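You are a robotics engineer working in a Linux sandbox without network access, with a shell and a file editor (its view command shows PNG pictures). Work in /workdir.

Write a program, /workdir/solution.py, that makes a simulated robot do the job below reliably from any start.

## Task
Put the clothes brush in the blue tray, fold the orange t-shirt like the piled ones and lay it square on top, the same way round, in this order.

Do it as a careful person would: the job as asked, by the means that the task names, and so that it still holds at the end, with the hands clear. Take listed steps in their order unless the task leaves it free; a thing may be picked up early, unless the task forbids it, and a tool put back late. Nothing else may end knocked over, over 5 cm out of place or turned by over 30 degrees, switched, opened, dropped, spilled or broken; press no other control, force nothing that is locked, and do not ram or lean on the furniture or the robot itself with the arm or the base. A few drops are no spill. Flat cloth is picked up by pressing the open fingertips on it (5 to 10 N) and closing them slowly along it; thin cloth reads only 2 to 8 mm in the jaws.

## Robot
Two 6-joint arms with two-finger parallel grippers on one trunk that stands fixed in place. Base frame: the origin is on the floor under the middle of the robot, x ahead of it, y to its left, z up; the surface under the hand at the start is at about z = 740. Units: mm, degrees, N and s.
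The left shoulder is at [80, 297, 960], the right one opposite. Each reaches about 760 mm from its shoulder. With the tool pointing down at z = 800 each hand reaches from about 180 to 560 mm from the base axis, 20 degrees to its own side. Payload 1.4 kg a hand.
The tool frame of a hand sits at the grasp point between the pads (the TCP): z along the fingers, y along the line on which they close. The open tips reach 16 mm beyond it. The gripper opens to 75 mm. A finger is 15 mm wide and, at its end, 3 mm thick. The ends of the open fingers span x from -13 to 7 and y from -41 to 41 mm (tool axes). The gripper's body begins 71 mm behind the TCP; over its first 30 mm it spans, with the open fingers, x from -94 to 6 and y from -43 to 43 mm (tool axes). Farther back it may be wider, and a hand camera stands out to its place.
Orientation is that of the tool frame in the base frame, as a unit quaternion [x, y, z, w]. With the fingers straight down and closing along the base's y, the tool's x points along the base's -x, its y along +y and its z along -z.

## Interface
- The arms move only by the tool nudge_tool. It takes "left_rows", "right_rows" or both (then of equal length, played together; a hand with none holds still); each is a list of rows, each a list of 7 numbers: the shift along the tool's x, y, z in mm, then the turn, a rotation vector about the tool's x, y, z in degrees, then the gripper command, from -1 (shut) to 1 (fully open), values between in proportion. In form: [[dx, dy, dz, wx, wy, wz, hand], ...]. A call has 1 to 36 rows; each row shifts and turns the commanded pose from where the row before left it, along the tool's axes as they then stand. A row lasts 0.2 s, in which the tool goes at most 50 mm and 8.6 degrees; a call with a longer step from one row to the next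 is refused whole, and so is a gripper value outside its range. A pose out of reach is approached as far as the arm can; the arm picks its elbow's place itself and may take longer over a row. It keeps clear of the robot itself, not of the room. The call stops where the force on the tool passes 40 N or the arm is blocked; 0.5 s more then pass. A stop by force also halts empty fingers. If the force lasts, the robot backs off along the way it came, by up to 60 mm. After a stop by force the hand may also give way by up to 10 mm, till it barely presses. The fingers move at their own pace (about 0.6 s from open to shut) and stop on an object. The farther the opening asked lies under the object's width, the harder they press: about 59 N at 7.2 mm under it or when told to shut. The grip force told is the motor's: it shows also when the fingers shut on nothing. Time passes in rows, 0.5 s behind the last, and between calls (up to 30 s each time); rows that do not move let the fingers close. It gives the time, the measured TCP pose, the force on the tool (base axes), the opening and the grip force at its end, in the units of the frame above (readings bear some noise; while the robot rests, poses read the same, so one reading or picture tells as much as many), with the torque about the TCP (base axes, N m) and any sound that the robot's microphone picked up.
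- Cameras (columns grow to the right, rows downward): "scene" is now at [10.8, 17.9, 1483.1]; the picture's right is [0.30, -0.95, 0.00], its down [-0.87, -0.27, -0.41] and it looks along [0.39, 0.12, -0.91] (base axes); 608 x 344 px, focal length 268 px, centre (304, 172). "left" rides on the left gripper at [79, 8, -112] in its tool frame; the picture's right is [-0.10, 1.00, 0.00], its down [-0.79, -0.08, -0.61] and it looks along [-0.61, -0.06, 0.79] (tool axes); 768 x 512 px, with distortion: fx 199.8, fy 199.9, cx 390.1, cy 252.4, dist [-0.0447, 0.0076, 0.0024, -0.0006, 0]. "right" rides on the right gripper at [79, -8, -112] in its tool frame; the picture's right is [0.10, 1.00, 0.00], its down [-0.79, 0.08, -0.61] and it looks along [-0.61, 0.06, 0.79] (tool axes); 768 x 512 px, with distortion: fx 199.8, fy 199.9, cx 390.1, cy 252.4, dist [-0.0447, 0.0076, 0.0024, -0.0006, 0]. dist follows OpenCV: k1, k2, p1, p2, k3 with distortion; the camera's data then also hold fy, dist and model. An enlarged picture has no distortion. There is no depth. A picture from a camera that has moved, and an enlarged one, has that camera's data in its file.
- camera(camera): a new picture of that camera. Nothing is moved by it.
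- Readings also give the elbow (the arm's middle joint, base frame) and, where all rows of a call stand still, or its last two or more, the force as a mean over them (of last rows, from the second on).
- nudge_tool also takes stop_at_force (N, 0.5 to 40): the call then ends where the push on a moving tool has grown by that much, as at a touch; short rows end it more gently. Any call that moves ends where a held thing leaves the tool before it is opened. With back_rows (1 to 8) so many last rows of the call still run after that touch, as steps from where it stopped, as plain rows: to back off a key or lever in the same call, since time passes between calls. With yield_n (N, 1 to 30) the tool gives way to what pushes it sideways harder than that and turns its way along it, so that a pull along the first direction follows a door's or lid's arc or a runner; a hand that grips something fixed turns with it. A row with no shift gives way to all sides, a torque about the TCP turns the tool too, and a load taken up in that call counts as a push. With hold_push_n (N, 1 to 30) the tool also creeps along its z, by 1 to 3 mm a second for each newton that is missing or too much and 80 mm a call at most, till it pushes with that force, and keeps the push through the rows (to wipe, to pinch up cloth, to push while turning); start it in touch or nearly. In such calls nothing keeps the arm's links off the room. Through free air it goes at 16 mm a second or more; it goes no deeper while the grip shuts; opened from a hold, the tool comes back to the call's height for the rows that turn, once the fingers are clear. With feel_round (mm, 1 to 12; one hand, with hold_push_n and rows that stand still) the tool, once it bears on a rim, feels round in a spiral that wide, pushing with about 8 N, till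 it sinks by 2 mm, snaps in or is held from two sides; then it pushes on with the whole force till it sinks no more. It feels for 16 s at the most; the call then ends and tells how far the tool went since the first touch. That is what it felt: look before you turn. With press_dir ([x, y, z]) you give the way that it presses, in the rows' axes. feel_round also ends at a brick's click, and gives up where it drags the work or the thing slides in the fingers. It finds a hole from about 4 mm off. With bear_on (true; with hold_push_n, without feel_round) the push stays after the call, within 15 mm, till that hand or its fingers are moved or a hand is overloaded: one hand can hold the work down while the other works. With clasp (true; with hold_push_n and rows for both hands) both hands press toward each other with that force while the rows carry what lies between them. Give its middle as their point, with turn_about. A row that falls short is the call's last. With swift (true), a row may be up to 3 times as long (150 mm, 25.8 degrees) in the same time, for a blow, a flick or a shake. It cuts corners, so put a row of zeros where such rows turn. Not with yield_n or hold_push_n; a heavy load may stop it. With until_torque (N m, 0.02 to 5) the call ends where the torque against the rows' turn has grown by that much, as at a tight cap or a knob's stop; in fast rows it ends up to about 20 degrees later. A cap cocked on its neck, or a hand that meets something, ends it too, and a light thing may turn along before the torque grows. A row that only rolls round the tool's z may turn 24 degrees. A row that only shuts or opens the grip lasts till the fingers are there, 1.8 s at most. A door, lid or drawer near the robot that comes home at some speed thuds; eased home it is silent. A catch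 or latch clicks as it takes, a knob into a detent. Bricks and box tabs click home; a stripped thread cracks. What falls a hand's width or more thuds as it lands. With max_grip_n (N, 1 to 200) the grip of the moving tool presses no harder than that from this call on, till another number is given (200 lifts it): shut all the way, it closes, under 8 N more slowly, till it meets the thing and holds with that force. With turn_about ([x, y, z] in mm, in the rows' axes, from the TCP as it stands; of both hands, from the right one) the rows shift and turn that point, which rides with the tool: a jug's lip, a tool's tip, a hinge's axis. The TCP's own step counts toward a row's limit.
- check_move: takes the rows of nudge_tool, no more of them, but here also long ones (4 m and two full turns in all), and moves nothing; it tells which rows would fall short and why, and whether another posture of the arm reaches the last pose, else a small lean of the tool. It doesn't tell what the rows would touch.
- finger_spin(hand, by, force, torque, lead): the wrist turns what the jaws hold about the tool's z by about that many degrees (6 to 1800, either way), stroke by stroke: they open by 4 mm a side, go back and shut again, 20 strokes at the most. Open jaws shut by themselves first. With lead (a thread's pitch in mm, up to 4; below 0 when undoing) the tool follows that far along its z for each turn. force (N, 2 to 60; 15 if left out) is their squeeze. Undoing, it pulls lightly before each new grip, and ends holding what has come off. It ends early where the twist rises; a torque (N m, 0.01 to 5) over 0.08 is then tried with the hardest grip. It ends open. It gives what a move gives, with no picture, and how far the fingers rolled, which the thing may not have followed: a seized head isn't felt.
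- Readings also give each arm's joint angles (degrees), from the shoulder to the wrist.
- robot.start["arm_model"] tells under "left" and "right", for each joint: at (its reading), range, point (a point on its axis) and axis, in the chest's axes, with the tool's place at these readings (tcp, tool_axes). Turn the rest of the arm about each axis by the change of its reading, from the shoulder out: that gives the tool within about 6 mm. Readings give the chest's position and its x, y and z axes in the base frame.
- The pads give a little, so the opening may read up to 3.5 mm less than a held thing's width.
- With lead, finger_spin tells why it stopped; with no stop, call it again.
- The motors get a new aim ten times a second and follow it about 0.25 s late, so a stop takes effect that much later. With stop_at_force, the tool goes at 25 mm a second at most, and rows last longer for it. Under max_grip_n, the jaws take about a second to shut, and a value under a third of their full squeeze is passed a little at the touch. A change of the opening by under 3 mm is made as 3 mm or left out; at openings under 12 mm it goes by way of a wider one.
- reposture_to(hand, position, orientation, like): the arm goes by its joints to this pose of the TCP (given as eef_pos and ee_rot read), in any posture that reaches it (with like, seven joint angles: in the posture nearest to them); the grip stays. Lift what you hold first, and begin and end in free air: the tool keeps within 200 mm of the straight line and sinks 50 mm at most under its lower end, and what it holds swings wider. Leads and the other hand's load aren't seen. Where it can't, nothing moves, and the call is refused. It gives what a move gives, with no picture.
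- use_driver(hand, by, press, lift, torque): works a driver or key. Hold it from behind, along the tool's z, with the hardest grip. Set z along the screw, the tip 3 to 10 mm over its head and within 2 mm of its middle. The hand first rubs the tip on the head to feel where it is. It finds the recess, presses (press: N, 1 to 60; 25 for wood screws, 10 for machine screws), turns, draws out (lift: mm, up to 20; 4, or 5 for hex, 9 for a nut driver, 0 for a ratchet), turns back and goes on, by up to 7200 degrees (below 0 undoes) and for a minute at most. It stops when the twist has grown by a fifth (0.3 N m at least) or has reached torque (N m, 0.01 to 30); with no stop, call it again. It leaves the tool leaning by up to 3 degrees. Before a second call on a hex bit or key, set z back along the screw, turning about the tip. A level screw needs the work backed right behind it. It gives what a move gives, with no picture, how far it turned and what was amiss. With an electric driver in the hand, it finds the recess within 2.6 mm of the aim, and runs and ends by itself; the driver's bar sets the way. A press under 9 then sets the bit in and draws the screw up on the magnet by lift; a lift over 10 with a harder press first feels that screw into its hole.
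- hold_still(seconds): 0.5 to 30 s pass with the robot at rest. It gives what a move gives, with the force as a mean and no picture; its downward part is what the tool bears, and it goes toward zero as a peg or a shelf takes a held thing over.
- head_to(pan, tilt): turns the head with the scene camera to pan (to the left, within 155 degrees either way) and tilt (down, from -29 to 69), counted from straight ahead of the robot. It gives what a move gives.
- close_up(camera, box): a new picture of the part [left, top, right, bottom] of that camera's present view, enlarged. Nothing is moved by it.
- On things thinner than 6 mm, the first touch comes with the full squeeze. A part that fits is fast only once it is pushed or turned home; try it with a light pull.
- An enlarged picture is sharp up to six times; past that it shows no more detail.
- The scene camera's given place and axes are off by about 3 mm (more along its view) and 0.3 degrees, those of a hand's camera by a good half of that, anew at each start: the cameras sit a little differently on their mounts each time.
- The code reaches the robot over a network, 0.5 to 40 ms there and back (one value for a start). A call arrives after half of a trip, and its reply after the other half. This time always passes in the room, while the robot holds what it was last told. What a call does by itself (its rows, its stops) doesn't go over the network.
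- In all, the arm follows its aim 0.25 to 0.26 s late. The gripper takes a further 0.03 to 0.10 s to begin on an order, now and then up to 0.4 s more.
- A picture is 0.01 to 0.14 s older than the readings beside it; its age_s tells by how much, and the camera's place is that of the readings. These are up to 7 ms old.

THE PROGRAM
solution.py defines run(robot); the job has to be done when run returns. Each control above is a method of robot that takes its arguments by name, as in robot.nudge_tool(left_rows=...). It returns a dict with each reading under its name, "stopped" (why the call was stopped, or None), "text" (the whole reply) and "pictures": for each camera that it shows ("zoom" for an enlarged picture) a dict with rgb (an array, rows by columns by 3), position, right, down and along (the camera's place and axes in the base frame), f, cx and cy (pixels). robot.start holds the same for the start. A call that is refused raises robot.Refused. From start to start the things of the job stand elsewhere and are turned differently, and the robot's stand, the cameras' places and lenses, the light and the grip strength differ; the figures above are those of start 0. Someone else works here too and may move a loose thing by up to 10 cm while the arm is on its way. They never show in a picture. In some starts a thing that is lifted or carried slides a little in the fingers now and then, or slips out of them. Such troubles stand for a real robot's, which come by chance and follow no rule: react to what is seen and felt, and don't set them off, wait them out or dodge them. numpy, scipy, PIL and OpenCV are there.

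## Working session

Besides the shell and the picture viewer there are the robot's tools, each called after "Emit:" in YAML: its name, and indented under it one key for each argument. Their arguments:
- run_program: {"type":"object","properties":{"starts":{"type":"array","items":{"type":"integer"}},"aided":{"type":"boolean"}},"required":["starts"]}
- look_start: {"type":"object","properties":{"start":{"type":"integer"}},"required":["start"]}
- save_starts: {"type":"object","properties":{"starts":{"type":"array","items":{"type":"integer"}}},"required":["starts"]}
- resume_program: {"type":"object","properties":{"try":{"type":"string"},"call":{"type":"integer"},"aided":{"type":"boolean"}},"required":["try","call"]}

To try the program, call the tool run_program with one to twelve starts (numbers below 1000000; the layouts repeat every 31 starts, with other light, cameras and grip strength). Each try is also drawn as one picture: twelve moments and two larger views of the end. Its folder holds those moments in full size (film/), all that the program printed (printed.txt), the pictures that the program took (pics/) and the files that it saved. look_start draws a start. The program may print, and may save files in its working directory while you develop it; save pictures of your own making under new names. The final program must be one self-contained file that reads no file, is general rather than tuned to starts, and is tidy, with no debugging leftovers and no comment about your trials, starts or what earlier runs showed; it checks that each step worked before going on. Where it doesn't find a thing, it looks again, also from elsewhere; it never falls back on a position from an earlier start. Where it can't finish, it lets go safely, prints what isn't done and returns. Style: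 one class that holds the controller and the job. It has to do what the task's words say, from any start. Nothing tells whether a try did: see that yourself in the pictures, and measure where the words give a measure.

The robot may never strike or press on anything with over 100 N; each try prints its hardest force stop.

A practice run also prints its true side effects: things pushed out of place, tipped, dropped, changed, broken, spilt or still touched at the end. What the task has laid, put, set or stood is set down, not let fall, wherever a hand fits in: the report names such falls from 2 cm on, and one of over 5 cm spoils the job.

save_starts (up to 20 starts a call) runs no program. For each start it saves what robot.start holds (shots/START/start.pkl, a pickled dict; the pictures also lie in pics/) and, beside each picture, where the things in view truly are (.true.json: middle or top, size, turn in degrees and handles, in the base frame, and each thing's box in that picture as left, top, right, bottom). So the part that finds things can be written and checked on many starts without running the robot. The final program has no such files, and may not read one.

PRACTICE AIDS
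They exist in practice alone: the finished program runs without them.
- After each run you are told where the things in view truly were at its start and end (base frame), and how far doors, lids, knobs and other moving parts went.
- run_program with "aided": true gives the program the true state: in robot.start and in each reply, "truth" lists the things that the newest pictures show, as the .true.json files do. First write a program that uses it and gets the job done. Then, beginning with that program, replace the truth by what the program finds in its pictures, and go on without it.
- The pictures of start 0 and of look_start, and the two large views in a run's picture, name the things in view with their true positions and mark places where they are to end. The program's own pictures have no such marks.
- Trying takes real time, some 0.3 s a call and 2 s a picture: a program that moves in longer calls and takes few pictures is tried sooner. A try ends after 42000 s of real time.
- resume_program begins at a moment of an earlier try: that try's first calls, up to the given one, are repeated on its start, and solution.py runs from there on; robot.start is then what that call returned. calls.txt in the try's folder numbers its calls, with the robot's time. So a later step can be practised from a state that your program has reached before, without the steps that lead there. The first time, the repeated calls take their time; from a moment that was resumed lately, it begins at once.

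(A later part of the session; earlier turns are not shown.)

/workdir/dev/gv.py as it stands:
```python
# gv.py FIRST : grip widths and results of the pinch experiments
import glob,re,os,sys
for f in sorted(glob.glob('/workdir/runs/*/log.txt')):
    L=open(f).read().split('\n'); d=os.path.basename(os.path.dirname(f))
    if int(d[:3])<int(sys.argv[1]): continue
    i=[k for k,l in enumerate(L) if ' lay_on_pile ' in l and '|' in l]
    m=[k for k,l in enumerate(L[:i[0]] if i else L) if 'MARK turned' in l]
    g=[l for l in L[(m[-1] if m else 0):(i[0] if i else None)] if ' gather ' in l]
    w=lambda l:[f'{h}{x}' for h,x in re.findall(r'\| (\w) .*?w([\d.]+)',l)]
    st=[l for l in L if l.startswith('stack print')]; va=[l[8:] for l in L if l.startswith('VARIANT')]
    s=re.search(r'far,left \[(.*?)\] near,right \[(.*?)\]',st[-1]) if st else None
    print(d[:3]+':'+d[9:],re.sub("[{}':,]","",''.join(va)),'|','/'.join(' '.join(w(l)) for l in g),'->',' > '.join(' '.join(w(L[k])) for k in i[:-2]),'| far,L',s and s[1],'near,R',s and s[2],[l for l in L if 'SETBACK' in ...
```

Emit:
run_program:
  starts: [852,853,854,855,856,857,858,859,860,861,862,863]

```text
start 852: the program ran to its end; ended at 258 s after 112 calls; force stops 0; side effects: none; picture: runs/084_start852/film.png
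truly, at the start (base frame, mm): clothes brush middle [300.0, -65.0, 757.0], turned -31.0 degrees; orange t-shirt middle [504.0, 190.0, 742.0], its own corners (two of the hem, then the upper outer ends) [[254.0, -5.0, 742.0], [235.0, 359.0, 743.0], [617.0, 471.0, 743.0], [645.0, -77.0, 743.0]], the middle of its top edge [728.0, 202.0, 742.0], 100% lying open; folded club shirt middle [374.0, -306.0, 771.0], turned -91.0 degrees; folded club shirt middle [371.0, -316.0, 750.0], turned -94.0 degrees; blue tray middle [612.0, -261.0, 751.0], turned -103.0 degrees
truly, at the end (base frame, mm): clothes brush middle [611.0, -265.0, 761.0], turned -103.0 degrees; tee tray top [612.0, -261.0, 744.0], turned -103.0 degrees; orange t-shirt middle [369.0, -308.0, 797.0], its own corners (two of the hem, then the upper outer ends) [[489.0, -278.0, 786.0], [474.0, -353.0, 786.0], [419.0, -259.0, 806.0], [422.0, -360.0, 809.0]], the middle of its top edge [488.0, -321.0, 783.0], 26% lying open; paper tape roll middle [274.0, 510.0, 752.0], turned -90.0 degrees; remote middle [299.0, -670.0, 749.0], turned -10.0 degrees; preamp middle [439.0, -680.0, 751.0], turned -98.0 degrees; folded club shirt middle [374.0, -306.0, 771.0], turned -91.0 degrees; folded club shirt middle [371.0, -316.0, 750.0], turned -94.0 degrees; mailer left inner wall middle [356.0, -791.0, 741.0], turned to 0.0 degrees (shut 90.0, open 0.0); mailer left wall top middle [356.0, -825.0, 741.0], turned to 0.0 degrees (shut 90.0, open 0.0); mailer left outer wall middle [356.0, -860.0, 741.0], turned to -0.0 degrees (shut 90.0, open 0.0); mailer left front ear middle [267.0, -869.0, 741.0], turned to -0.0 degrees (shut 90.0, open 0.0); badge carton middle [664.0, -470.0, 770.0], turned -90.0 degrees; mailer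 left back ear middle [445.0, -869.0, 741.0], turned to 0.0 degrees (shut 90.0, open 0.0)
truly, parts that move: mailer left inner wall turns from 90 (shut) to 0 (open) degrees: 0 at the start, 0 to 0 on the way, 0 at the end; mailer left wall top turns from 90 (shut) to 0 (open) degrees: 0 at the start, 0 to 0 on the way, 0 at the end; mailer left outer wall turns from 90 (shut) to 0 (open) degrees: -0 at the start, -0 to -0 on the way, -0 at the end; mailer left front ear turns from 90 (shut) to 0 (open) degrees: -0 at the start, -0 to -0 on the way, -0 at the end; mailer left back ear turns from 90 (shut) to 0 (open) degrees: 0 at the start, 0 to 0 on the way, 0 at the end

start 853: the program ran to its end; ended at 296 s after 120 calls; force stops 0; side effects: none; picture: runs/084_start853/film.png
truly, at the start (base frame, mm): clothes brush middle [456.0, -222.0, 757.0], turned -4.0 degrees; tee tray top [609.0, -375.0, 744.0], turned -94.0 degrees; orange t-shirt middle [494.0, 74.0, 742.0], its own corners (two of the hem, then the upper outer ends) [[246.0, -124.0, 742.0], [223.0, 240.0, 743.0], [604.0, 356.0, 743.0], [638.0, -192.0, 743.0]], the middle of its top edge [718.0, 88.0, 742.0], 100% lying open; folded club shirt middle [366.0, -425.0, 771.0], turned -89.0 degrees; folded club shirt middle [364.0, -433.0, 750.0], turned -91.0 degrees; paper tape roll middle [274.0, 410.0, 752.0], turned -90.0 degrees; blue tray middle [609.0, -375.0, 751.0], turned -94.0 degrees
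truly, at the end (base frame, mm): clothes brush middle [612.0, -380.0, 761.0], turned 87.0 degrees; tee tray top [608.0, -375.0, 744.0], turned -94.0 degrees; orange t-shirt middle [349.0, -425.0, 794.0], its own corners (two of the hem, then the upper outer ends) [[474.0, -412.0, 794.0], [472.0, -470.0, 791.0], [391.0, -377.0, 797.0], [397.0, -470.0, 799.0]], the middle of its top edge [467.0, -430.0, 797.0], 27% lying open; folded club shirt middle [366.0, -425.0, 771.0], turned -89.0 degrees; folded club shirt middle [364.0, -433.0, 750.0], turned -91.0 degrees; paper tape roll middle [274.0, 410.0, 752.0], turned -90.0 degrees; remote middle [299.0, -770.0, 749.0], turned -10.0 degrees; preamp middle [439.0, -780.0, 751.0], turned -98.0 degrees; badge carton middle [664.0, -570.0, 770.0], turned -90.0 degrees; mailer left inner wall middle [356.0, -891.0, 741.0], turned to 0.0 degrees (shut 90.0, open 0.0); blue tray middle [608.0, -375.0, 751.0], turned -94.0 degrees; mailer left wall top middle [356.0, -925.0, 741.0], turned to 0.0 degrees (shut 90.0, open 0.0)
truly, parts that move: mailer left inner wall turns from 90 (shut) to 0 (open) degrees: 0 at the start, 0 to 0 on the way, 0 at the end; room door lever turns from 0 (shut) to 40 (open) degrees: -0 at the start, -0 to -0 on the way, -0 at the end; mailer left wall top turns from 90 (shut) to 0 (open) degrees: 0 at the start, 0 to 0 on the way, 0 at the end

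start 854: the program ran to its end; ended at 272 s after 121 calls; force stops 1, the hardest at 48 N; side effects: none; picture: runs/084_start854/film.png
truly, at the start (base frame, mm): clothes brush middle [397.0, -96.0, 757.0], turned -2.0 degrees; tee tray top [530.0, -252.0, 744.0], turned -93.0 degrees; orange t-shirt middle [454.0, 140.0, 742.0], its own corners (two of the hem, then the upper outer ends) [[204.0, -55.0, 742.0], [185.0, 309.0, 743.0], [567.0, 421.0, 743.0], [595.0, -127.0, 743.0]], the middle of its top edge [678.0, 152.0, 742.0], 100% lying open; folded club shirt middle [316.0, -367.0, 771.0], turned -88.0 degrees; folded club shirt middle [315.0, -374.0, 750.0], turned -90.0 degrees; blue tray middle [530.0, -252.0, 751.0], turned -93.0 degrees; paper tape roll middle [224.0, 460.0, 752.0], turned -90.0 degrees
truly, at the end (base frame, mm): clothes brush middle [531.0, -257.0, 761.0], turned 86.0 degrees; tee tray top [530.0, -252.0, 744.0], turned -93.0 degrees; orange t-shirt middle [301.0, -363.0, 796.0], its own corners (two of the hem, then the upper outer ends) [[411.0, -332.0, 787.0], [414.0, -390.0, 787.0], [345.0, -313.0, 797.0], [344.0, -415.0, 811.0]], the middle of its top edge [418.0, -361.0, 783.0], 25% lying open; paper tape roll middle [224.0, 460.0, 752.0], turned -90.0 degrees; folded club shirt middle [316.0, -367.0, 771.0], turned -88.0 degrees; remote middle [249.0, -720.0, 749.0], turned -10.0 degrees; folded club shirt middle [315.0, -374.0, 750.0], turned -90.0 degrees; preamp middle [389.0, -730.0, 751.0], turned -98.0 degrees; mailer left inner wall middle [306.0, -841.0, 741.0], turned to 0.0 degrees (shut 90.0, open 0.0); badge carton middle [614.0, -520.0, 770.0], turned -90.0 degrees; mailer left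 wall top middle [306.0, -875.0, 741.0], turned to 0.0 degrees (shut 90.0, open 0.0); mailer left outer wall middle [306.0, -910.0, 741.0], turned to -0.0 degrees (shut 90.0, open 0.0); blue tray middle [530.0, -252.0, 751.0], turned -93.0 degrees; mailer left front ear middle [217.0, -919.0, 741.0], turned to -0.0 degrees (shut 90.0, open 0.0); mailer left back ear middle [395.0, -919.0, 741.0], turned to 0.0 degrees (shut 90.0, open 0.0)
truly, parts that move: mailer left inner wall turns from 90 (shut) to 0 (open) degrees: 0 at the start, 0 to 0 on the way, 0 at the end; mailer left wall top turns from 90 (shut) to 0 (open) degrees: 0 at the start, 0 to 0 on the way, 0 at the end; mailer left outer wall turns from 90 (shut) to 0 (open) degrees: -0 at the start, -0 to -0 on the way, -0 at the end; mailer left front ear turns from 90 (shut) to 0 (open) degrees: -0 at the start, -0 to -0 on the way, -0 at the end; mailer left back ear turns from 90 (shut) to 0 (open) degrees: 0 at the start, 0 to 0 on the way, 0 at the end; room door lever turns from 0 (shut) to 40 (open) degrees: -0 at the start, -0 to -0 on the way, -0 at the end

start 855: the program ran to its end; ended at 281 s after 116 calls; force stops 0; side effects: none; picture: runs/084_start855/film.png
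truly, at the start (base frame, mm): clothes brush middle [426.0, -173.0, 757.0], turned -28.0 degrees; tee tray top [612.0, -322.0, 744.0], turned -96.0 degrees; orange t-shirt middle [500.0, 72.0, 742.0], its own corners (two of the hem, then the upper outer ends) [[252.0, -126.0, 742.0], [229.0, 238.0, 743.0], [609.0, 354.0, 743.0], [644.0, -193.0, 743.0]], the middle of its top edge [724.0, 86.0, 742.0], 100% lying open; folded club shirt middle [356.0, -413.0, 771.0], turned -88.0 degrees; folded club shirt middle [355.0, -420.0, 750.0], turned -90.0 degrees; remote middle [299.0, -770.0, 749.0], turned -10.0 degrees; paper tape roll middle [274.0, 410.0, 752.0], turned -90.0 degrees; preamp middle [439.0, -780.0, 751.0], turned -98.0 degrees
truly, at the end (base frame, mm): clothes brush middle [617.0, -321.0, 761.0], turned -97.0 degrees; tee tray top [612.0, -321.0, 744.0], turned -96.0 degrees; orange t-shirt middle [352.0, -415.0, 794.0], its own corners (two of the hem, then the upper outer ends) [[470.0, -386.0, 787.0], [470.0, -449.0, 789.0], [399.0, -361.0, 797.0], [400.0, -463.0, 792.0]], the middle of its top edge [469.0, -410.0, 789.0], 26% lying open; folded club shirt middle [356.0, -413.0, 771.0], turned -88.0 degrees; folded club shirt middle [355.0, -420.0, 750.0], turned -90.0 degrees; paper tape roll middle [274.0, 410.0, 752.0], turned -90.0 degrees; remote middle [299.0, -770.0, 749.0], turned -10.0 degrees; preamp middle [439.0, -780.0, 751.0], turned -98.0 degrees; mailer left inner wall middle [356.0, -891.0, 741.0], turned to 0.0 degrees (shut 90.0, open 0.0); badge carton middle [664.0, -570.0, 770.0], turned -90.0 degrees; mailer left wall top middle [356.0, -925.0, 741.0], turned to 0.0 degrees (shut 90.0, open 0.0); blue tray middle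 [612.0, -321.0, 751.0], turned -96.0 degrees
truly, parts that move: mailer left inner wall turns from 90 (shut) to 0 (open) degrees: 0 at the start, 0 to 0 on the way, 0 at the end; mailer left wall top turns from 90 (shut) to 0 (open) degrees: 0 at the start, 0 to 0 on the way, 0 at the end; room door lever turns from 0 (shut) to 40 (open) degrees: -0 at the start, -0 to -0 on the way, -0 at the end

start 856: the program ran to its end; ended at 290 s after 125 calls; force stops 1, the hardest at 53 N; side effects: none; picture: runs/084_start856/film.png
truly, at the start (base frame, mm): clothes brush middle [316.0, -85.0, 757.0], turned -172.0 degrees; tee tray top [542.0, -168.0, 744.0], turned -74.0 degrees; orange t-shirt middle [454.0, 240.0, 742.0], its own corners (two of the hem, then the upper outer ends) [[204.0, 45.0, 742.0], [185.0, 409.0, 743.0], [567.0, 521.0, 743.0], [595.0, -27.0, 743.0]], the middle of its top edge [678.0, 252.0, 742.0], 100% lying open; folded club shirt middle [306.0, -269.0, 771.0], turned -87.0 degrees; folded club shirt middle [305.0, -276.0, 750.0], turned -90.0 degrees; blue tray middle [542.0, -168.0, 751.0], turned -74.0 degrees
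truly, at the end (base frame, mm): clothes brush middle [542.0, -160.0, 761.0], turned 106.0 degrees; tee tray top [542.0, -168.0, 744.0], turned -74.0 degrees; orange t-shirt middle [293.0, -266.0, 798.0], its own corners (two of the hem, then the upper outer ends) [[407.0, -203.0, 790.0], [379.0, -286.0, 786.0], [349.0, -217.0, 803.0], [338.0, -324.0, 806.0]], the middle of its top edge [425.0, -259.0, 783.0], 26% lying open; paper tape roll middle [224.0, 560.0, 752.0], turned -90.0 degrees; remote middle [249.0, -620.0, 749.0], turned -10.0 degrees; preamp middle [389.0, -630.0, 751.0], turned -98.0 degrees; mailer left inner wall middle [306.0, -741.0, 741.0], turned to 0.0 degrees (shut 90.0, open 0.0); mailer left wall top middle [306.0, -775.0, 741.0], turned to 0.0 degrees (shut 90.0, open 0.0); mailer left outer wall middle [306.0, -810.0, 741.0], turned to -0.0 degrees (shut 90.0, open 0.0); folded club shirt middle [306.0, -269.0, 771.0], turned -87.0 degrees; folded club shirt middle [305.0, -276.0, 750.0], turned -90.0 degrees; mailer left front ear middle [217.0, -819.0, 741.0], turned to -0.0 degrees (shut 90.0, open 0.0); mailer left back ear middle [395.0, -819.0, 741.0], turned to 0.0 degrees (shut 90.0, open 0.0); badge carton middle [614.0, -420.0, 770.0], turned -90.0 degrees; mailer left lid wing middle [486.0, -830.0, 741.0], turned to 0.0 degrees (shut 90.0, open 0.0); mailer middle [306.0, -940.0, 741.0], turned -90.0 degrees
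truly, parts that move: mailer left inner wall turns from 90 (shut) to 0 (open) degrees: 0 at the start, 0 to 0 on the way, 0 at the end; mailer left wall top turns from 90 (shut) to 0 (open) degrees: 0 at the start, 0 to 0 on the way, 0 at the end; mailer left outer wall turns from 90 (shut) to 0 (open) degrees: -0 at the start, -0 to -0 on the way, -0 at the end; mailer left front ear turns from 90 (shut) to 0 (open) degrees: -0 at the start, -0 to -0 on the way, -0 at the end; mailer left back ear turns from 90 (shut) to 0 (open) degrees: 0 at the start, 0 to 0 on the way, 0 at the end; mailer left lid wing turns from 90 (shut) to 0 (open) degrees: 0 at the start, 0 to 0 on the way, 0 at the end; mailer front wall turns from 90 (shut) to 0 (open) degrees: 0 at the start, 0 to 0 on the way, 0 at the end; mailer back wall turns from 90 (shut) to 0 (open) degrees: -0 at the start, -0 to -0 on the way, -0 at the end

start 857: the program ran to its end; ended at 290 s after 112 calls; force stops 0; side effects: none; picture: runs/084_start857/film.png
truly, at the start (base frame, mm): clothes brush middle [322.0, -185.0, 757.0], turned -36.0 degrees; tee tray top [550.0, -260.0, 744.0], turned -90.0 degrees; orange t-shirt middle [454.0, 140.0, 742.0], its own corners (two of the hem, then the upper outer ends) [[204.0, -55.0, 742.0], [185.0, 309.0, 743.0], [567.0, 421.0, 743.0], [595.0, -127.0, 743.0]], the middle of its top edge [678.0, 152.0, 742.0], 100% lying open; folded club shirt middle [316.0, -389.0, 771.0], turned -82.0 degrees; blue tray middle [550.0, -260.0, 751.0], turned -90.0 degrees; folded club shirt middle [318.0, -392.0, 750.0], turned -85.0 degrees; paper tape roll middle [224.0, 460.0, 752.0], turned -90.0 degrees
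truly, at the end (base frame, mm): clothes brush middle [553.0, -265.0, 761.0], turned 90.0 degrees; tee tray top [550.0, -260.0, 744.0], turned -90.0 degrees; orange t-shirt middle [305.0, -393.0, 794.0], its own corners (two of the hem, then the upper outer ends) [[428.0, -336.0, 786.0], [427.0, -430.0, 786.0], [332.0, -336.0, 800.0], [354.0, -428.0, 791.0]], the middle of its top edge [420.0, -377.0, 788.0], 27% lying open; paper tape roll middle [224.0, 460.0, 752.0], turned -90.0 degrees; folded club shirt middle [316.0, -389.0, 771.0], turned -82.0 degrees; folded club shirt middle [318.0, -392.0, 750.0], turned -85.0 degrees; remote middle [249.0, -720.0, 749.0], turned -10.0 degrees; preamp middle [389.0, -730.0, 751.0], turned -98.0 degrees; mailer left inner wall middle [306.0, -841.0, 741.0], turned to 0.0 degrees (shut 90.0, open 0.0); badge carton middle [614.0, -520.0, 770.0], turned -90.0 degrees; mailer left wall top middle [306.0, -875.0, 741.0], turned to 0.0 degrees (shut 90.0, open 0.0); mailer left outer wall middle [306.0, -910.0, 741.0], turned to -0.0 degrees (shut 90.0, open 0.0); mailer left front ear middle [217.0, -919.0, 741.0], turned to -0.0 degrees (shut 90.0, open 0.0); mailer left back ear middle [395.0, -919.0, 741.0], turned to 0.0 degrees (shut 90.0, open 0.0); blue tray middle [550.0, -260.0, 751.0], turned -90.0 degrees
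truly, parts that move: mailer left inner wall turns from 90 (shut) to 0 (open) degrees: 0 at the start, 0 to 0 on the way, 0 at the end; mailer left outer wall turns from 90 (shut) to 0 (open) degrees: -0 at the start, -0 to -0 on the way, -0 at the end; mailer left front ear turns from 90 (shut) to 0 (open) degrees: -0 at the start, -0 to -0 on the way, -0 at the end; mailer left back ear turns from 90 (shut) to 0 (open) degrees: 0 at the start, 0 to 0 on the way, 0 at the end; room door lever turns from 0 (shut) to 40 (open) degrees: -0 at the start, -0 to -0 on the way, -0 at the end; mailer left wall top turns from 90 (shut) to 0 (open) degrees: 0 at the start, 0 to 0 on the way, 0 at the end

start 858: the program ran to its end; ended at 300 s after 124 calls; force stops 0; side effects: none; picture: runs/084_start858/film.png
truly, at the start (base frame, mm): clothes brush middle [333.0, -129.0, 757.0], turned -9.0 degrees; tee tray top [589.0, -308.0, 744.0], turned -95.0 degrees; orange t-shirt middle [504.0, 190.0, 742.0], its own corners (two of the hem, then the upper outer ends) [[254.0, -5.0, 742.0], [235.0, 359.0, 743.0], [617.0, 471.0, 743.0], [645.0, -77.0, 743.0]], the middle of its top edge [728.0, 202.0, 742.0], 100% lying open; folded club shirt middle [370.0, -341.0, 771.0], turned -94.0 degrees; folded club shirt middle [367.0, -352.0, 750.0], turned -97.0 degrees; blue tray middle [589.0, -308.0, 751.0], turned -95.0 degrees
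truly, at the end (base frame, mm): clothes brush middle [589.0, -316.0, 763.0], turned 85.0 degrees; tee tray top [589.0, -308.0, 744.0], turned -95.0 degrees; orange t-shirt middle [354.0, -344.0, 794.0], its own corners (two of the hem, then the upper outer ends) [[448.0, -326.0, 806.0], [477.0, -391.0, 787.0], [407.0, -299.0, 802.0], [402.0, -390.0, 795.0]], the middle of its top edge [469.0, -355.0, 793.0], 26% lying open; paper tape roll middle [274.0, 510.0, 752.0], turned -90.0 degrees; remote middle [299.0, -670.0, 749.0], turned -10.0 degrees; preamp middle [439.0, -680.0, 751.0], turned -98.0 degrees; folded club shirt middle [370.0, -341.0, 771.0], turned -94.0 degrees; folded club shirt middle [367.0, -352.0, 750.0], turned -97.0 degrees; mailer left inner wall middle [356.0, -791.0, 741.0], turned to 0.0 degrees (shut 90.0, open 0.0); mailer left wall top middle [356.0, -825.0, 741.0], turned to 0.0 degrees (shut 90.0, open 0.0); mailer left outer wall middle [356.0, -860.0, 741.0], turned to -0.0 degrees (shut 90.0, open 0.0); mailer left front ear middle [267.0, -869.0, 741.0], turned to -0.0 degrees (shut 90.0, open 0.0); mailer left back ear middle [445.0, -869.0, 741.0], turned to 0.0 degrees (shut 90.0, open 0.0); badge carton middle [664.0, -470.0, 770.0], turned -90.0 degrees; blue tray middle [589.0, -308.0, 751.0], turned -95.0 degrees
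truly, parts that move: mailer left inner wall turns from 90 (shut) to 0 (open) degrees: 0 at the start, 0 to 0 on the way, 0 at the end; mailer left wall top turns from 90 (shut) to 0 (open) degrees: 0 at the start, 0 to 0 on the way, 0 at the end; mailer left outer wall turns from 90 (shut) to 0 (open) degrees: -0 at the start, -0 to -0 on the way, -0 at the end; mailer left front ear turns from 90 (shut) to 0 (open) degrees: -0 at the start, -0 to -0 on the way, -0 at the end; mailer left back ear turns from 90 (shut) to 0 (open) degrees: 0 at the start, 0 to 0 on the way, 0 at the end; mailer left lid wing turns from 90 (shut) to 0 (open) degrees: 0 at the start, 0 to 0 on the way, 0 at the end

start 859: the program ran to its end; ended at 256 s after 115 calls; force stops 0; side effects: none; picture: runs/084_start859/film.png
truly, at the start (base frame, mm): clothes brush middle [345.0, -53.0, 757.0], turned 24.0 degrees; tee tray top [548.0, -186.0, 744.0], turned -93.0 degrees; orange t-shirt middle [460.0, 222.0, 742.0], its own corners (two of the hem, then the upper outer ends) [[215.0, 20.0, 742.0], [187.0, 384.0, 742.0], [566.0, 505.0, 743.0], [608.0, -42.0, 743.0]], the middle of its top edge [683.0, 239.0, 742.0], 100% lying open; folded club shirt middle [322.0, -258.0, 771.0], turned -87.0 degrees; folded club shirt middle [321.0, -265.0, 750.0], turned -90.0 degrees; blue tray middle [548.0, -186.0, 751.0], turned -93.0 degrees; paper tape roll middle [224.0, 560.0, 752.0], turned -90.0 degrees
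truly, at the end (base frame, mm): clothes brush middle [550.0, -186.0, 761.0], turned 86.0 degrees; tee tray top [548.0, -186.0, 744.0], turned -93.0 degrees; orange t-shirt middle [311.0, -260.0, 796.0], its own corners (two of the hem, then the upper outer ends) [[430.0, -241.0, 787.0], [432.0, -287.0, 786.0], [342.0, -204.0, 797.0], [364.0, -321.0, 794.0]], the middle of its top edge [430.0, -270.0, 795.0], 24% lying open; paper tape roll middle [224.0, 560.0, 752.0], turned -90.0 degrees; remote middle [249.0, -620.0, 749.0], turned -10.0 degrees; preamp middle [389.0, -630.0, 751.0], turned -98.0 degrees; mailer left inner wall middle [306.0, -741.0, 741.0], turned to 0.0 degrees (shut 90.0, open 0.0); mailer left wall top middle [306.0, -775.0, 741.0], turned to 0.0 degrees (shut 90.0, open 0.0); mailer left outer wall middle [306.0, -810.0, 741.0], turned to -0.0 degrees (shut 90.0, open 0.0); folded club shirt middle [321.0, -258.0, 771.0], turned -87.0 degrees; folded club shirt middle [321.0, -265.0, 750.0], turned -90.0 degrees; mailer left back ear middle [395.0, -819.0, 741.0], turned to 0.0 degrees (shut 90.0, open 0.0); mailer left front ear middle [217.0, -819.0, 741.0], turned to -0.0 degrees (shut 90.0, open 0.0); badge carton middle [614.0, -420.0, 770.0], turned -90.0 degrees; mailer left lid wing middle [486.0, -830.0, 741.0], turned to 0.0 degrees (shut 90.0, open 0.0); mailer middle [306.0, -940.0, 741.0], turned -90.0 degrees
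truly, parts that move: mailer left inner wall turns from 90 (shut) to 0 (open) degrees: 0 at the start, 0 to 0 on the way, 0 at the end; mailer left wall top turns from 90 (shut) to 0 (open) degrees: 0 at the start, 0 to 0 on the way, 0 at the end; mailer left outer wall turns from 90 (shut) to 0 (open) degrees: -0 at the start, -0 to -0 on the way, -0 at the end; mailer left back ear turns from 90 (shut) to 0 (open) degrees: 0 at the start, 0 to 0 on the way, 0 at the end; mailer left front ear turns from 90 (shut) to 0 (open) degrees: -0 at the start, -0 to -0 on the way, -0 at the end; mailer left lid wing turns from 90 (shut) to 0 (open) degrees: 0 at the start, 0 to 0 on the way, 0 at the end

start 860: the program ran to its end; ended at 273 s after 119 calls; force stops 0; side effects: none; picture: runs/084_start860/film.png
truly, at the start (base frame, mm): clothes brush middle [375.0, -69.0, 757.0], turned 23.0 degrees; tee tray top [682.0, -152.0, 744.0], turned -78.0 degrees; orange t-shirt middle [554.0, 240.0, 742.0], its own corners (two of the hem, then the upper outer ends) [[304.0, 45.0, 742.0], [285.0, 409.0, 743.0], [667.0, 521.0, 743.0], [695.0, -27.0, 743.0]], the middle of its top edge [778.0, 252.0, 742.0], 100% lying open; folded club shirt middle [414.0, -285.0, 771.0], turned -85.0 degrees; folded club shirt middle [416.0, -291.0, 750.0], turned -88.0 degrees; blue tray middle [682.0, -152.0, 751.0], turned -78.0 degrees
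truly, at the end (base frame, mm): clothes brush middle [686.0, -157.0, 761.0], turned 107.0 degrees; tee tray top [675.0, -154.0, 744.0], turned -79.0 degrees; orange t-shirt middle [388.0, -285.0, 796.0], its own corners (two of the hem, then the upper outer ends) [[505.0, -244.0, 787.0], [488.0, -322.0, 788.0], [417.0, -221.0, 800.0], [438.0, -321.0, 800.0]], the middle of its top edge [521.0, -279.0, 783.0], 26% lying open; paper tape roll middle [324.0, 560.0, 752.0], turned -90.0 degrees; remote middle [349.0, -620.0, 749.0], turned -10.0 degrees; preamp middle [489.0, -630.0, 751.0], turned -98.0 degrees; mailer left inner wall middle [406.0, -741.0, 741.0], turned to 0.0 degrees (shut 90.0, open 0.0); mailer left wall top middle [406.0, -775.0, 741.0], turned to 0.0 degrees (shut 90.0, open 0.0); mailer left front ear middle [317.0, -819.0, 741.0], turned to -0.0 degrees (shut 90.0, open 0.0); mailer left outer wall middle [406.0, -810.0, 741.0], turned to -0.0 degrees (shut 90.0, open 0.0); folded club shirt middle [414.0, -285.0, 771.0], turned -85.0 degrees; folded club shirt middle [416.0, -291.0, 750.0], turned -88.0 degrees; mailer left back ear middle [495.0, -819.0, 741.0], turned to 0.0 degrees (shut 90.0, open 0.0); mailer front wall middle [316.0, -940.0, 741.0], turned to 0.0 degrees (shut 90.0, open 0.0); mailer middle [406.0, -940.0, 741.0], turned -90.0 degrees; mailer left lid wing middle [586.0, -830.0, 741.0], turned to 0.0 degrees (shut 90.0, open 0.0)
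truly, parts that move: mailer left inner wall turns from 90 (shut) to 0 (open) degrees: 0 at the start, 0 to 0 on the way, 0 at the end; mailer left wall top turns from 90 (shut) to 0 (open) degrees: 0 at the start, 0 to 0 on the way, 0 at the end; mailer left front ear turns from 90 (shut) to 0 (open) degrees: -0 at the start, -0 to -0 on the way, -0 at the end; mailer left outer wall turns from 90 (shut) to 0 (open) degrees: -0 at the start, -0 to -0 on the way, -0 at the end; mailer left back ear turns from 90 (shut) to 0 (open) degrees: 0 at the start, 0 to 0 on the way, 0 at the end; mailer front wall turns from 90 (shut) to 0 (open) degrees: 0 at the start, 0 to 0 on the way, 0 at the end; mailer left lid wing turns from 90 (shut) to 0 (open) degrees: 0 at the start, 0 to 0 on the way, 0 at the end

start 861: the program ran to its end; ended at 269 s after 115 calls; force stops 0; side effects: none; picture: runs/084_start861/film.png
truly, at the start (base frame, mm): clothes brush middle [405.0, 44.0, 757.0], turned 11.0 degrees; tee tray top [627.0, -124.0, 744.0], turned -91.0 degrees; orange t-shirt middle [504.0, 290.0, 742.0], its own corners (two of the hem, then the upper outer ends) [[254.0, 95.0, 742.0], [235.0, 459.0, 743.0], [617.0, 571.0, 743.0], [645.0, 23.0, 743.0]], the middle of its top edge [728.0, 302.0, 742.0], 100% lying open; folded club shirt middle [366.0, -231.0, 771.0], turned -87.0 degrees; folded club shirt middle [366.0, -238.0, 750.0], turned -90.0 degrees; blue tray middle [627.0, -124.0, 751.0], turned -91.0 degrees; paper tape roll middle [274.0, 610.0, 752.0], turned -90.0 degrees
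truly, at the end (base frame, mm): clothes brush middle [631.0, -118.0, 761.0], turned -94.0 degrees; tee tray top [627.0, -124.0, 744.0], turned -91.0 degrees; orange t-shirt middle [351.0, -238.0, 793.0], its own corners (two of the hem, then the upper outer ends) [[465.0, -211.0, 788.0], [465.0, -254.0, 789.0], [392.0, -186.0, 800.0], [399.0, -289.0, 791.0]], the middle of its top edge [474.0, -233.0, 788.0], 26% lying open; remote middle [299.0, -570.0, 749.0], turned -10.0 degrees; paper tape roll middle [274.0, 610.0, 752.0], turned -90.0 degrees; preamp middle [439.0, -580.0, 751.0], turned -98.0 degrees; mailer left inner wall middle [356.0, -691.0, 741.0], turned to 0.0 degrees (shut 90.0, open 0.0); mailer left wall top middle [356.0, -725.0, 741.0], turned to 0.0 degrees (shut 90.0, open 0.0); mailer left outer wall middle [356.0, -760.0, 741.0], turned to -0.0 degrees (shut 90.0, open 0.0); mailer left front ear middle [267.0, -769.0, 741.0], turned to -0.0 degrees (shut 90.0, open 0.0); mailer left back ear middle [445.0, -769.0, 741.0], turned to 0.0 degrees (shut 90.0, open 0.0); folded club shirt middle [366.0, -231.0, 771.0], turned -87.0 degrees; folded club shirt middle [366.0, -238.0, 750.0], turned -90.0 degrees; mailer left lid wing middle [536.0, -780.0, 741.0], turned to 0.0 degrees (shut 90.0, open 0.0); mailer front wall middle [266.0, -890.0, 741.0], turned to 0.0 degrees (shut 90.0, open 0.0); mailer middle [356.0, -890.0, 741.0], turned -90.0 degrees
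truly, parts that move: mailer left inner wall turns from 90 (shut) to 0 (open) degrees: 0 at the start, 0 to 0 on the way, 0 at the end; mailer left wall top turns from 90 (shut) to 0 (open) degrees: 0 at the start, 0 to 0 on the way, 0 at the end; mailer left outer wall turns from 90 (shut) to 0 (open) degrees: -0 at the start, -0 to -0 on the way, -0 at the end; mailer left front ear turns from 90 (shut) to 0 (open) degrees: -0 at the start, -0 to -0 on the way, -0 at the end; mailer left back ear turns from 90 (shut) to 0 (open) degrees: 0 at the start, 0 to 0 on the way, 0 at the end; mailer left lid wing turns from 90 (shut) to 0 (open) degrees: 0 at the start, 0 to 0 on the way, 0 at the end; mailer front wall turns from 90 (shut) to 0 (open) degrees: 0 at the start, 0 to 0 on the way, 0 at the end; mailer back wall turns from 90 (shut) to 0 (open) degrees: -0 at the start, -0 to -0 on the way, -0 at the end

start 862: the program ran to its end; ended at 253 s after 112 calls; force stops 0; side effects: none; picture: runs/084_start862/film.png
truly, at the start (base frame, mm): clothes brush middle [297.0, -68.0, 757.0], turned 3.0 degrees; tee tray top [550.0, -153.0, 744.0], turned -104.0 degrees; orange t-shirt middle [454.0, 240.0, 742.0], its own corners (two of the hem, then the upper outer ends) [[204.0, 45.0, 742.0], [185.0, 409.0, 743.0], [567.0, 521.0, 743.0], [595.0, -27.0, 743.0]], the middle of its top edge [678.0, 252.0, 742.0], 100% lying open; folded club shirt middle [320.0, -272.0, 771.0], turned -84.0 degrees; folded club shirt middle [322.0, -277.0, 750.0], turned -87.0 degrees; blue tray middle [550.0, -153.0, 751.0], turned -104.0 degrees
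truly, at the end (base frame, mm): clothes brush middle [549.0, -154.0, 761.0], turned 77.0 degrees; tee tray top [550.0, -153.0, 744.0], turned -104.0 degrees; orange t-shirt middle [300.0, -280.0, 792.0], its own corners (two of the hem, then the upper outer ends) [[427.0, -195.0, 786.0], [432.0, -312.0, 787.0], [322.0, -223.0, 798.0], [342.0, -331.0, 791.0]], the middle of its top edge [416.0, -278.0, 789.0], 28% lying open; paper tape roll middle [224.0, 560.0, 752.0], turned -90.0 degrees; remote middle [249.0, -620.0, 749.0], turned -10.0 degrees; preamp middle [389.0, -630.0, 751.0], turned -98.0 degrees; mailer left inner wall middle [306.0, -741.0, 741.0], turned to 0.0 degrees (shut 90.0, open 0.0); mailer left wall top middle [306.0, -775.0, 741.0], turned to 0.0 degrees (shut 90.0, open 0.0); mailer left outer wall middle [306.0, -810.0, 741.0], turned to -0.0 degrees (shut 90.0, open 0.0); folded club shirt middle [320.0, -272.0, 771.0], turned -84.0 degrees; folded club shirt middle [322.0, -277.0, 750.0], turned -87.0 degrees; mailer left front ear middle [217.0, -819.0, 741.0], turned to -0.0 degrees (shut 90.0, open 0.0); mailer left back ear middle [395.0, -819.0, 741.0], turned to 0.0 degrees (shut 90.0, open 0.0); badge carton middle [614.0, -420.0, 770.0], turned -90.0 degrees; mailer left lid wing middle [486.0, -830.0, 741.0], turned to 0.0 degrees (shut 90.0, open 0.0); mailer middle [306.0, -940.0, 741.0], turned -90.0 degrees
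truly, parts that move: mailer left inner wall turns from 90 (shut) to 0 (open) degrees: 0 at the start, 0 to 0 on the way, 0 at the end; mailer left back ear turns from 90 (shut) to 0 (open) degrees: 0 at the start, 0 to 0 on the way, 0 at the end; mailer left lid wing turns from 90 (shut) to 0 (open) degrees: 0 at the start, 0 to 0 on the way, 0 at the end; mailer left outer wall turns from 90 (shut) to 0 (open) degrees: -0 at the start, -0 to -0 on the way, -0 at the end; mailer left front ear turns from 90 (shut) to 0 (open) degrees: -0 at the start, -0 to -0 on the way, -0 at the end; mailer left wall top turns from 90 (shut) to 0 (open) degrees: 0 at the start, 0 to 0 on the way, 0 at the end; mailer front wall turns from 90 (shut) to 0 (open) degrees: 0 at the start, 0 to 0 on the way, 0 at the end

start 863: the program ran to its end; ended at 247 s after 112 calls; force stops 0; side effects: none; picture: runs/084_start863/film.png
truly, at the start (base frame, mm): clothes brush middle [337.0, -71.0, 757.0], turned 160.0 degrees; tee tray top [642.0, -153.0, 744.0], turned -107.0 degrees; orange t-shirt middle [454.0, 240.0, 742.0], its own corners (two of the hem, then the upper outer ends) [[204.0, 45.0, 742.0], [185.0, 409.0, 743.0], [567.0, 521.0, 743.0], [595.0, -27.0, 743.0]], the middle of its top edge [678.0, 252.0, 742.0], 100% lying open; folded club shirt middle [310.0, -267.0, 771.0], turned -91.0 degrees; folded club shirt middle [308.0, -276.0, 750.0], turned -94.0 degrees; blue tray middle [642.0, -153.0, 751.0], turned -107.0 degrees; paper tape roll middle [224.0, 560.0, 752.0], turned -90.0 degrees
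truly, at the end (base frame, mm): clothes brush middle [644.0, -144.0, 761.0], turned 78.0 degrees; tee tray top [642.0, -153.0, 744.0], turned -107.0 degrees; orange t-shirt middle [298.0, -271.0, 793.0], its own corners (two of the hem, then the upper outer ends) [[411.0, -246.0, 788.0], [420.0, -312.0, 788.0], [332.0, -210.0, 796.0], [347.0, -326.0, 791.0]], the middle of its top edge [422.0, -274.0, 787.0], 27% lying open; paper tape roll middle [224.0, 560.0, 752.0], turned -90.0 degrees; remote middle [249.0, -620.0, 749.0], turned -10.0 degrees; preamp middle [389.0, -630.0, 751.0], turned -98.0 degrees; mailer left inner wall middle [306.0, -741.0, 741.0], turned to 0.0 degrees (shut 90.0, open 0.0); mailer left wall top middle [306.0, -775.0, 741.0], turned to 0.0 degrees (shut 90.0, open 0.0); folded club shirt middle [310.0, -267.0, 771.0], turned -91.0 degrees; folded club shirt middle [308.0, -276.0, 750.0], turned -94.0 degrees; mailer left outer wall middle [306.0, -810.0, 741.0], turned to -0.0 degrees (shut 90.0, open 0.0); mailer left back ear middle [395.0, -819.0, 741.0], turned to 0.0 degrees (shut 90.0, open 0.0); mailer left front ear middle [217.0, -819.0, 741.0], turned to -0.0 degrees (shut 90.0, open 0.0); badge carton middle [614.0, -420.0, 770.0], turned -90.0 degrees; mailer left lid wing middle [486.0, -830.0, 741.0], turned to 0.0 degrees (shut 90.0, open 0.0)
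truly, parts that move: mailer left inner wall turns from 90 (shut) to 0 (open) degrees: 0 at the start, 0 to 0 on the way, 0 at the end; mailer left lid wing turns from 90 (shut) to 0 (open) degrees: 0 at the start, 0 to 0 on the way, 0 at the end; mailer left outer wall turns from 90 (shut) to 0 (open) degrees: -0 at the start, -0 to -0 on the way, -0 at the end; mailer left back ear turns from 90 (shut) to 0 (open) degrees: 0 at the start, 0 to 0 on the way, 0 at the end; mailer left front ear turns from 90 (shut) to 0 (open) degrees: -0 at the start, -0 to -0 on the way, -0 at the end; mailer left wall top turns from 90 (shut) to 0 (open) degrees: 0 at the start, 0 to 0 on the way, 0 at the end
```

```bash
cd /workdir/dev; cp job_v15.py ../solution.py; python gv.py 84 | sed 's/ROLL.*109//'; python meas.py 084; python fin.py 084
```

```text
084:852  | l8.6 r8.2 -> l5.0 r5.0 | far,L 4. 6. near,R 10. -6. 
084:853  | l21.6 r20.8/l6.1 r6.4 -> l5.4 r6.2 > l5.4 r6.2 | far,L -0. 12. near,R  8. -8. 
084:854  | l7.0 r6.8 -> l6.5 r6.2 | far,L -13.  12. near,R  10. -21. ['SETBACK flip stopped in row 9 (left hand): the force on the tool passed its limit at 48 N (the readings are from after the stop); the commanded pose is now the measured one']
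084:855  | l6.8 r7.3 -> l6.4 r6.6 | far,L  5. 13. near,R 10.  3. 
084:856  | l6.1 r5.2 -> l6.0 r4.9 | far,L 2. 7. near,R   6. -11. ['SETBACK lay_on_pile stopped in row 9 (right hand): the force on the tool passed its limit at 53 N (the readings are from after the stop); the commanded pose is now the measured one']
084:857  | l6.7 r8.2 -> l6.4 r7.7 | far,L  2. 14. near,R 5. 1. 
084:858  | l17.6 r15.1/l7.3 r7.3 -> l7.0 r6.8 | far,L -4.  7. near,R 8. 1. ['SETBACK move_brush stopped in row 6 (right hand): the held thing left the tool; the commanded pose is now the measured one']
084:859  | l14.8 r15.1/l7.8 r8.1 -> l7.0 r7.0 | far,L -12.   8. near,R  14. -14. 
084:860  | l5.3 r7.2 -> l5.0 r6.6 | far,L -11.  12. near,R  17. -17. 
084:861  | l18.2 r17.5/l8.0 r6.8 -> l7.6 r6.5 | far,L -11.   9. near,R  16. -14. 
084:862  | l7.6 r7.8 -> l7.3 r7.6 | far,L -4.  6. near,R 12.  7. 
084:863  | l7.6 r7.0 -> l7.0 r6.7 | far,L 0. 4. near,R  6. -4. 
084_start852 L15 right   -6 left(shoulder)   -0 width  209 far   -7 print [-21.  -4.] turn -0.7
084_start853 L16 right  -10 left(shoulder)    8 width  213 far   -8 print [-40.  10.] turn -3.2
084_start854 L17 right  -12 left(shoulder)    0 width  204 far  -18 print [-32.   2.] turn  5.9
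084_start855 L18 right   10 left(shoulder)   -2 width  224 far    3 print [-21. -11.] turn  0.8
084_start856 L19 right   -6 left(shoulder)   -4 width  205 far   -9 print [-21.  -3.] turn  7.4
084_start857 L20 right    8 left(shoulder)   -0 width  222 far   -6 print [-36.  -1.] turn -0.3
084_start858 L21 right    8 left(shoulder)   -6 width  218 far   -8 print [-36.  -8.] turn -0.4
084_start859 L22 right  -14 left(shoulder)    6 width  206 far   -8 print [-28.   1.] turn  0.8
084_start860 L23 right   -2 left(shoulder)   -4 width  209 far  -14 print [-25.  -2.] turn  6.8
084_start861 L24 right   -2 left(shoulder)   -4 width  209 far  -11 print [-30.  -7.] turn -0.4
084_start862 L25 right    8 left(shoulder)    2 width  224 far  -10 print [-46.  -7.] turn -3.4
084_start863 L26 right   -8 left(shoulder)    2 width  210 far   -7 print [-31.  -0.] turn  1.9
```

View /workdir/dev/t.png

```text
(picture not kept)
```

```bash
cd /workdir; cmp solution.py dev/job_v15.py && echo solution=v15; grep -n -B7 -A6 SETBACK runs/084_start854/log.txt | cut -c1-230; echo; grep -n -B9 -A16 SETBACK runs/084_start856/log.txt | cut -c1-260; cat runs/084_start8*/printed.txt
```

```text
solution=v15
51-66 [118.5/535] release  | l [213 145 848] z[-0.19 -0.56 -0.81] F[ 0 -1 -3] w25.2
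52-67 [121.4/537] park  | l [322 542 944] z[ 0.16  0.07 -0.98] F[ 0 -1  0] w74.9
53-shirt [177. 135.] 1.5 L [75, 80, 85, 89, 92, 92, 93, 89, 86] R [87, 89, 87, 93, 168, 238, 195, 148, 103]
54-69 [127.8/547] pinch  | l [498 -81 740] z[ 0.36 -0.24 -0.9 ] F[0 0 4] w29.6
55-sight left [498. -81.] [ 3. -3.]
56-72 [130.4/567] pinch stopped in row 9 (left hand): the force on the tool passed its limit at 48 N (the readings are from after the stop); the commanded pose is now the measured one | l [503 -86 740] z[ 0.37 -0.24 -0.9 ] F[ 2 -1
57-      ! stopped in row 9 (left hand): the force on the tool passed its limit at 48 N (the readings are from after the stop); the commanded pose is now the measured one
58:SETBACK flip stopped in row 9 (left hand): the force on the tool passed its limit at 48 N (the readings are from after the stop); the commanded pose is now the measured one
59-73 [132.5/589] release  | l [482 -69 829] z[ 0.36 -0.24 -0.9 ] F[ 7 -5 -1] w59.8
60-74 [137.3/592] park  | l [322 549 947] z[ 0.13  0.08 -0.99] F[1 1 0] w74.6
61-75 [138.1/593] park REPOSTURE  | l [321 545 941] z[ 0.14  0.07 -0.99] F[3 2 2] w74.6
62-shirt [177. 135.] 1.6 L [75, 79, 85, 88, 90, 92, 93, 89, 86] R [87, 89, 87, 93, 164, 231, 192, 144, 106]
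63-77 [144.5/605] pinch  | l [498 -70 740] z[ 0.35 -0.24 -0.91] F[ 0 -1  2] w30.2
64-sight left [503. -71.] [ 6. -1.]

87-MARK turned 99
88-stack print ([-32.0, 9.0], 0.8) far,left [-9.  3.] near,right [  3. -11.]
89-101 [235.1/1693] pinch  | l [486 111 747] z[-0.12 -0.69 -0.71] F[3 2 3] w47.0 | r [491  13 755] z[ 0.49 -0.25 -0.84] F[-4 -4  3] w47.0
90-      ! right hand out of reach, approached as far as the arm can: row 27 (row 27: the arm would meet the other arm; short by 11.0 mm and 1.0 degrees)
91-102 [235.9/1708] pinch  | l [487 111 747] z[-0.12 -0.69 -0.71] F[0 0 4] w47.0 | r [491  13 755] z[ 0.49 -0.25 -0.84] F[-1 -3  3] w47.0
92-sight left [484. 109.] [-2.  6.]
93-sight right [491.  10.] [  9. -12.]
94-106 [238.5/1762] pinch stopped in row 9 (right hand): the force on the tool passed its limit at 53 N (the readings are from after the stop); the commanded pose is now the measured one | l [482 115 749] z[-0.18 -0.64 -0.74] F[1 0 0] w47.0 | r [494  -1 754] z
95-      ! stopped in row 9 (right hand): the force on the tool passed its limit at 53 N (the readings are from after the stop); the commanded pose is now the measured one
96:SETBACK lay_on_pile stopped in row 9 (right hand): the force on the tool passed its limit at 53 N (the readings are from after the stop); the commanded pose is now the measured one
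97-107 [240.7/1799] release  | l [486 153 825] z[-0.21 -0.64 -0.74] F[-2 -1 -2] w60.0 | r [468  16 839] z[ 0.43 -0.28 -0.86] F[ 5  4 -1] w60.0
98-108 [245.5/1802] park  | l [314 531 940] z[ 0.05  0.01 -1.  ] F[3 3 1] w75.0 | r [ 315 -573  944] z[ 0.15 -0.12 -0.98] F[ 3 -3  0] w75.0
99-109 [246.3/1803] park REPOSTURE  | l [312 532 939] z[ 0.04  0.01 -1.  ] F[-2 -3 -2] w75.0
100-110 [247.0/1803] park REPOSTURE  | r [ 315 -572  945] z[ 0.15 -0.11 -0.98] F[ 2 -2  1] w75.0
101-MARK half 111
102-packframe [374.  51.] -178.7 [244. 198.]
103-MARK turned 111
104-stack print ([-32.0, 9.0], 0.8) far,left [-9.  3.] near,right [  3. -10.]
105-113 [253.7/1827] pinch  | l [484 107 747] z[-0.05 -0.67 -0.74] F[0 1 3] w47.0 | r [485   2 746] z[-0.15  0.21 -0.97] F[ 0 -2  5] w47.0
106-sight left [482. 105.] [-2.  5.]
107-sight right [484.   5.] [-1. -3.]
108-117 [256.5/1888] pinch  | l [478 111 744] z[-0.09 -0.64 -0.76] F[2 0 8] w47.0 | r [481   0 744] z[-0.14  0.22 -0.97] F[-3 -2 10] w47.0
109-118 [268.8/2158] gather  | l [472 108 747] z[-0.11 -0.66 -0.74] F[-1  0  9] w6.1 | r [474   4 745] z[-0.18  0.24 -0.95] F[ 1  0 10] w5.2
110-119 [275.1/2269] lay_on_pile  | l [ 435 -214 1034] z[ 0.16 -0.79 -0.59] F[1 0 2] w6.0 | r [ 439 -322 1024] z[ 0.16  0.22 -0.96] F[-1  2 -2] w4.9
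111-120 [279.2/2330] lay_on_pile  | l [ 227 -228  816] z[ 0.01 -0.67 -0.74] F[1 1 0] w6.0 | r [ 230 -335  808] z[ 0.03  0.28 -0.96] F[1 1 3] w4.9
112-121 [281.6/2362] lay_on_pile  | l [ 209 -222  804] z[-0.37 -0.61 -0.7 ] F[-2  5  1] w35.1 | r [ 209 -349  796] z[-0.14  0.23 -0.96] F[0 4 1] w35.0
```

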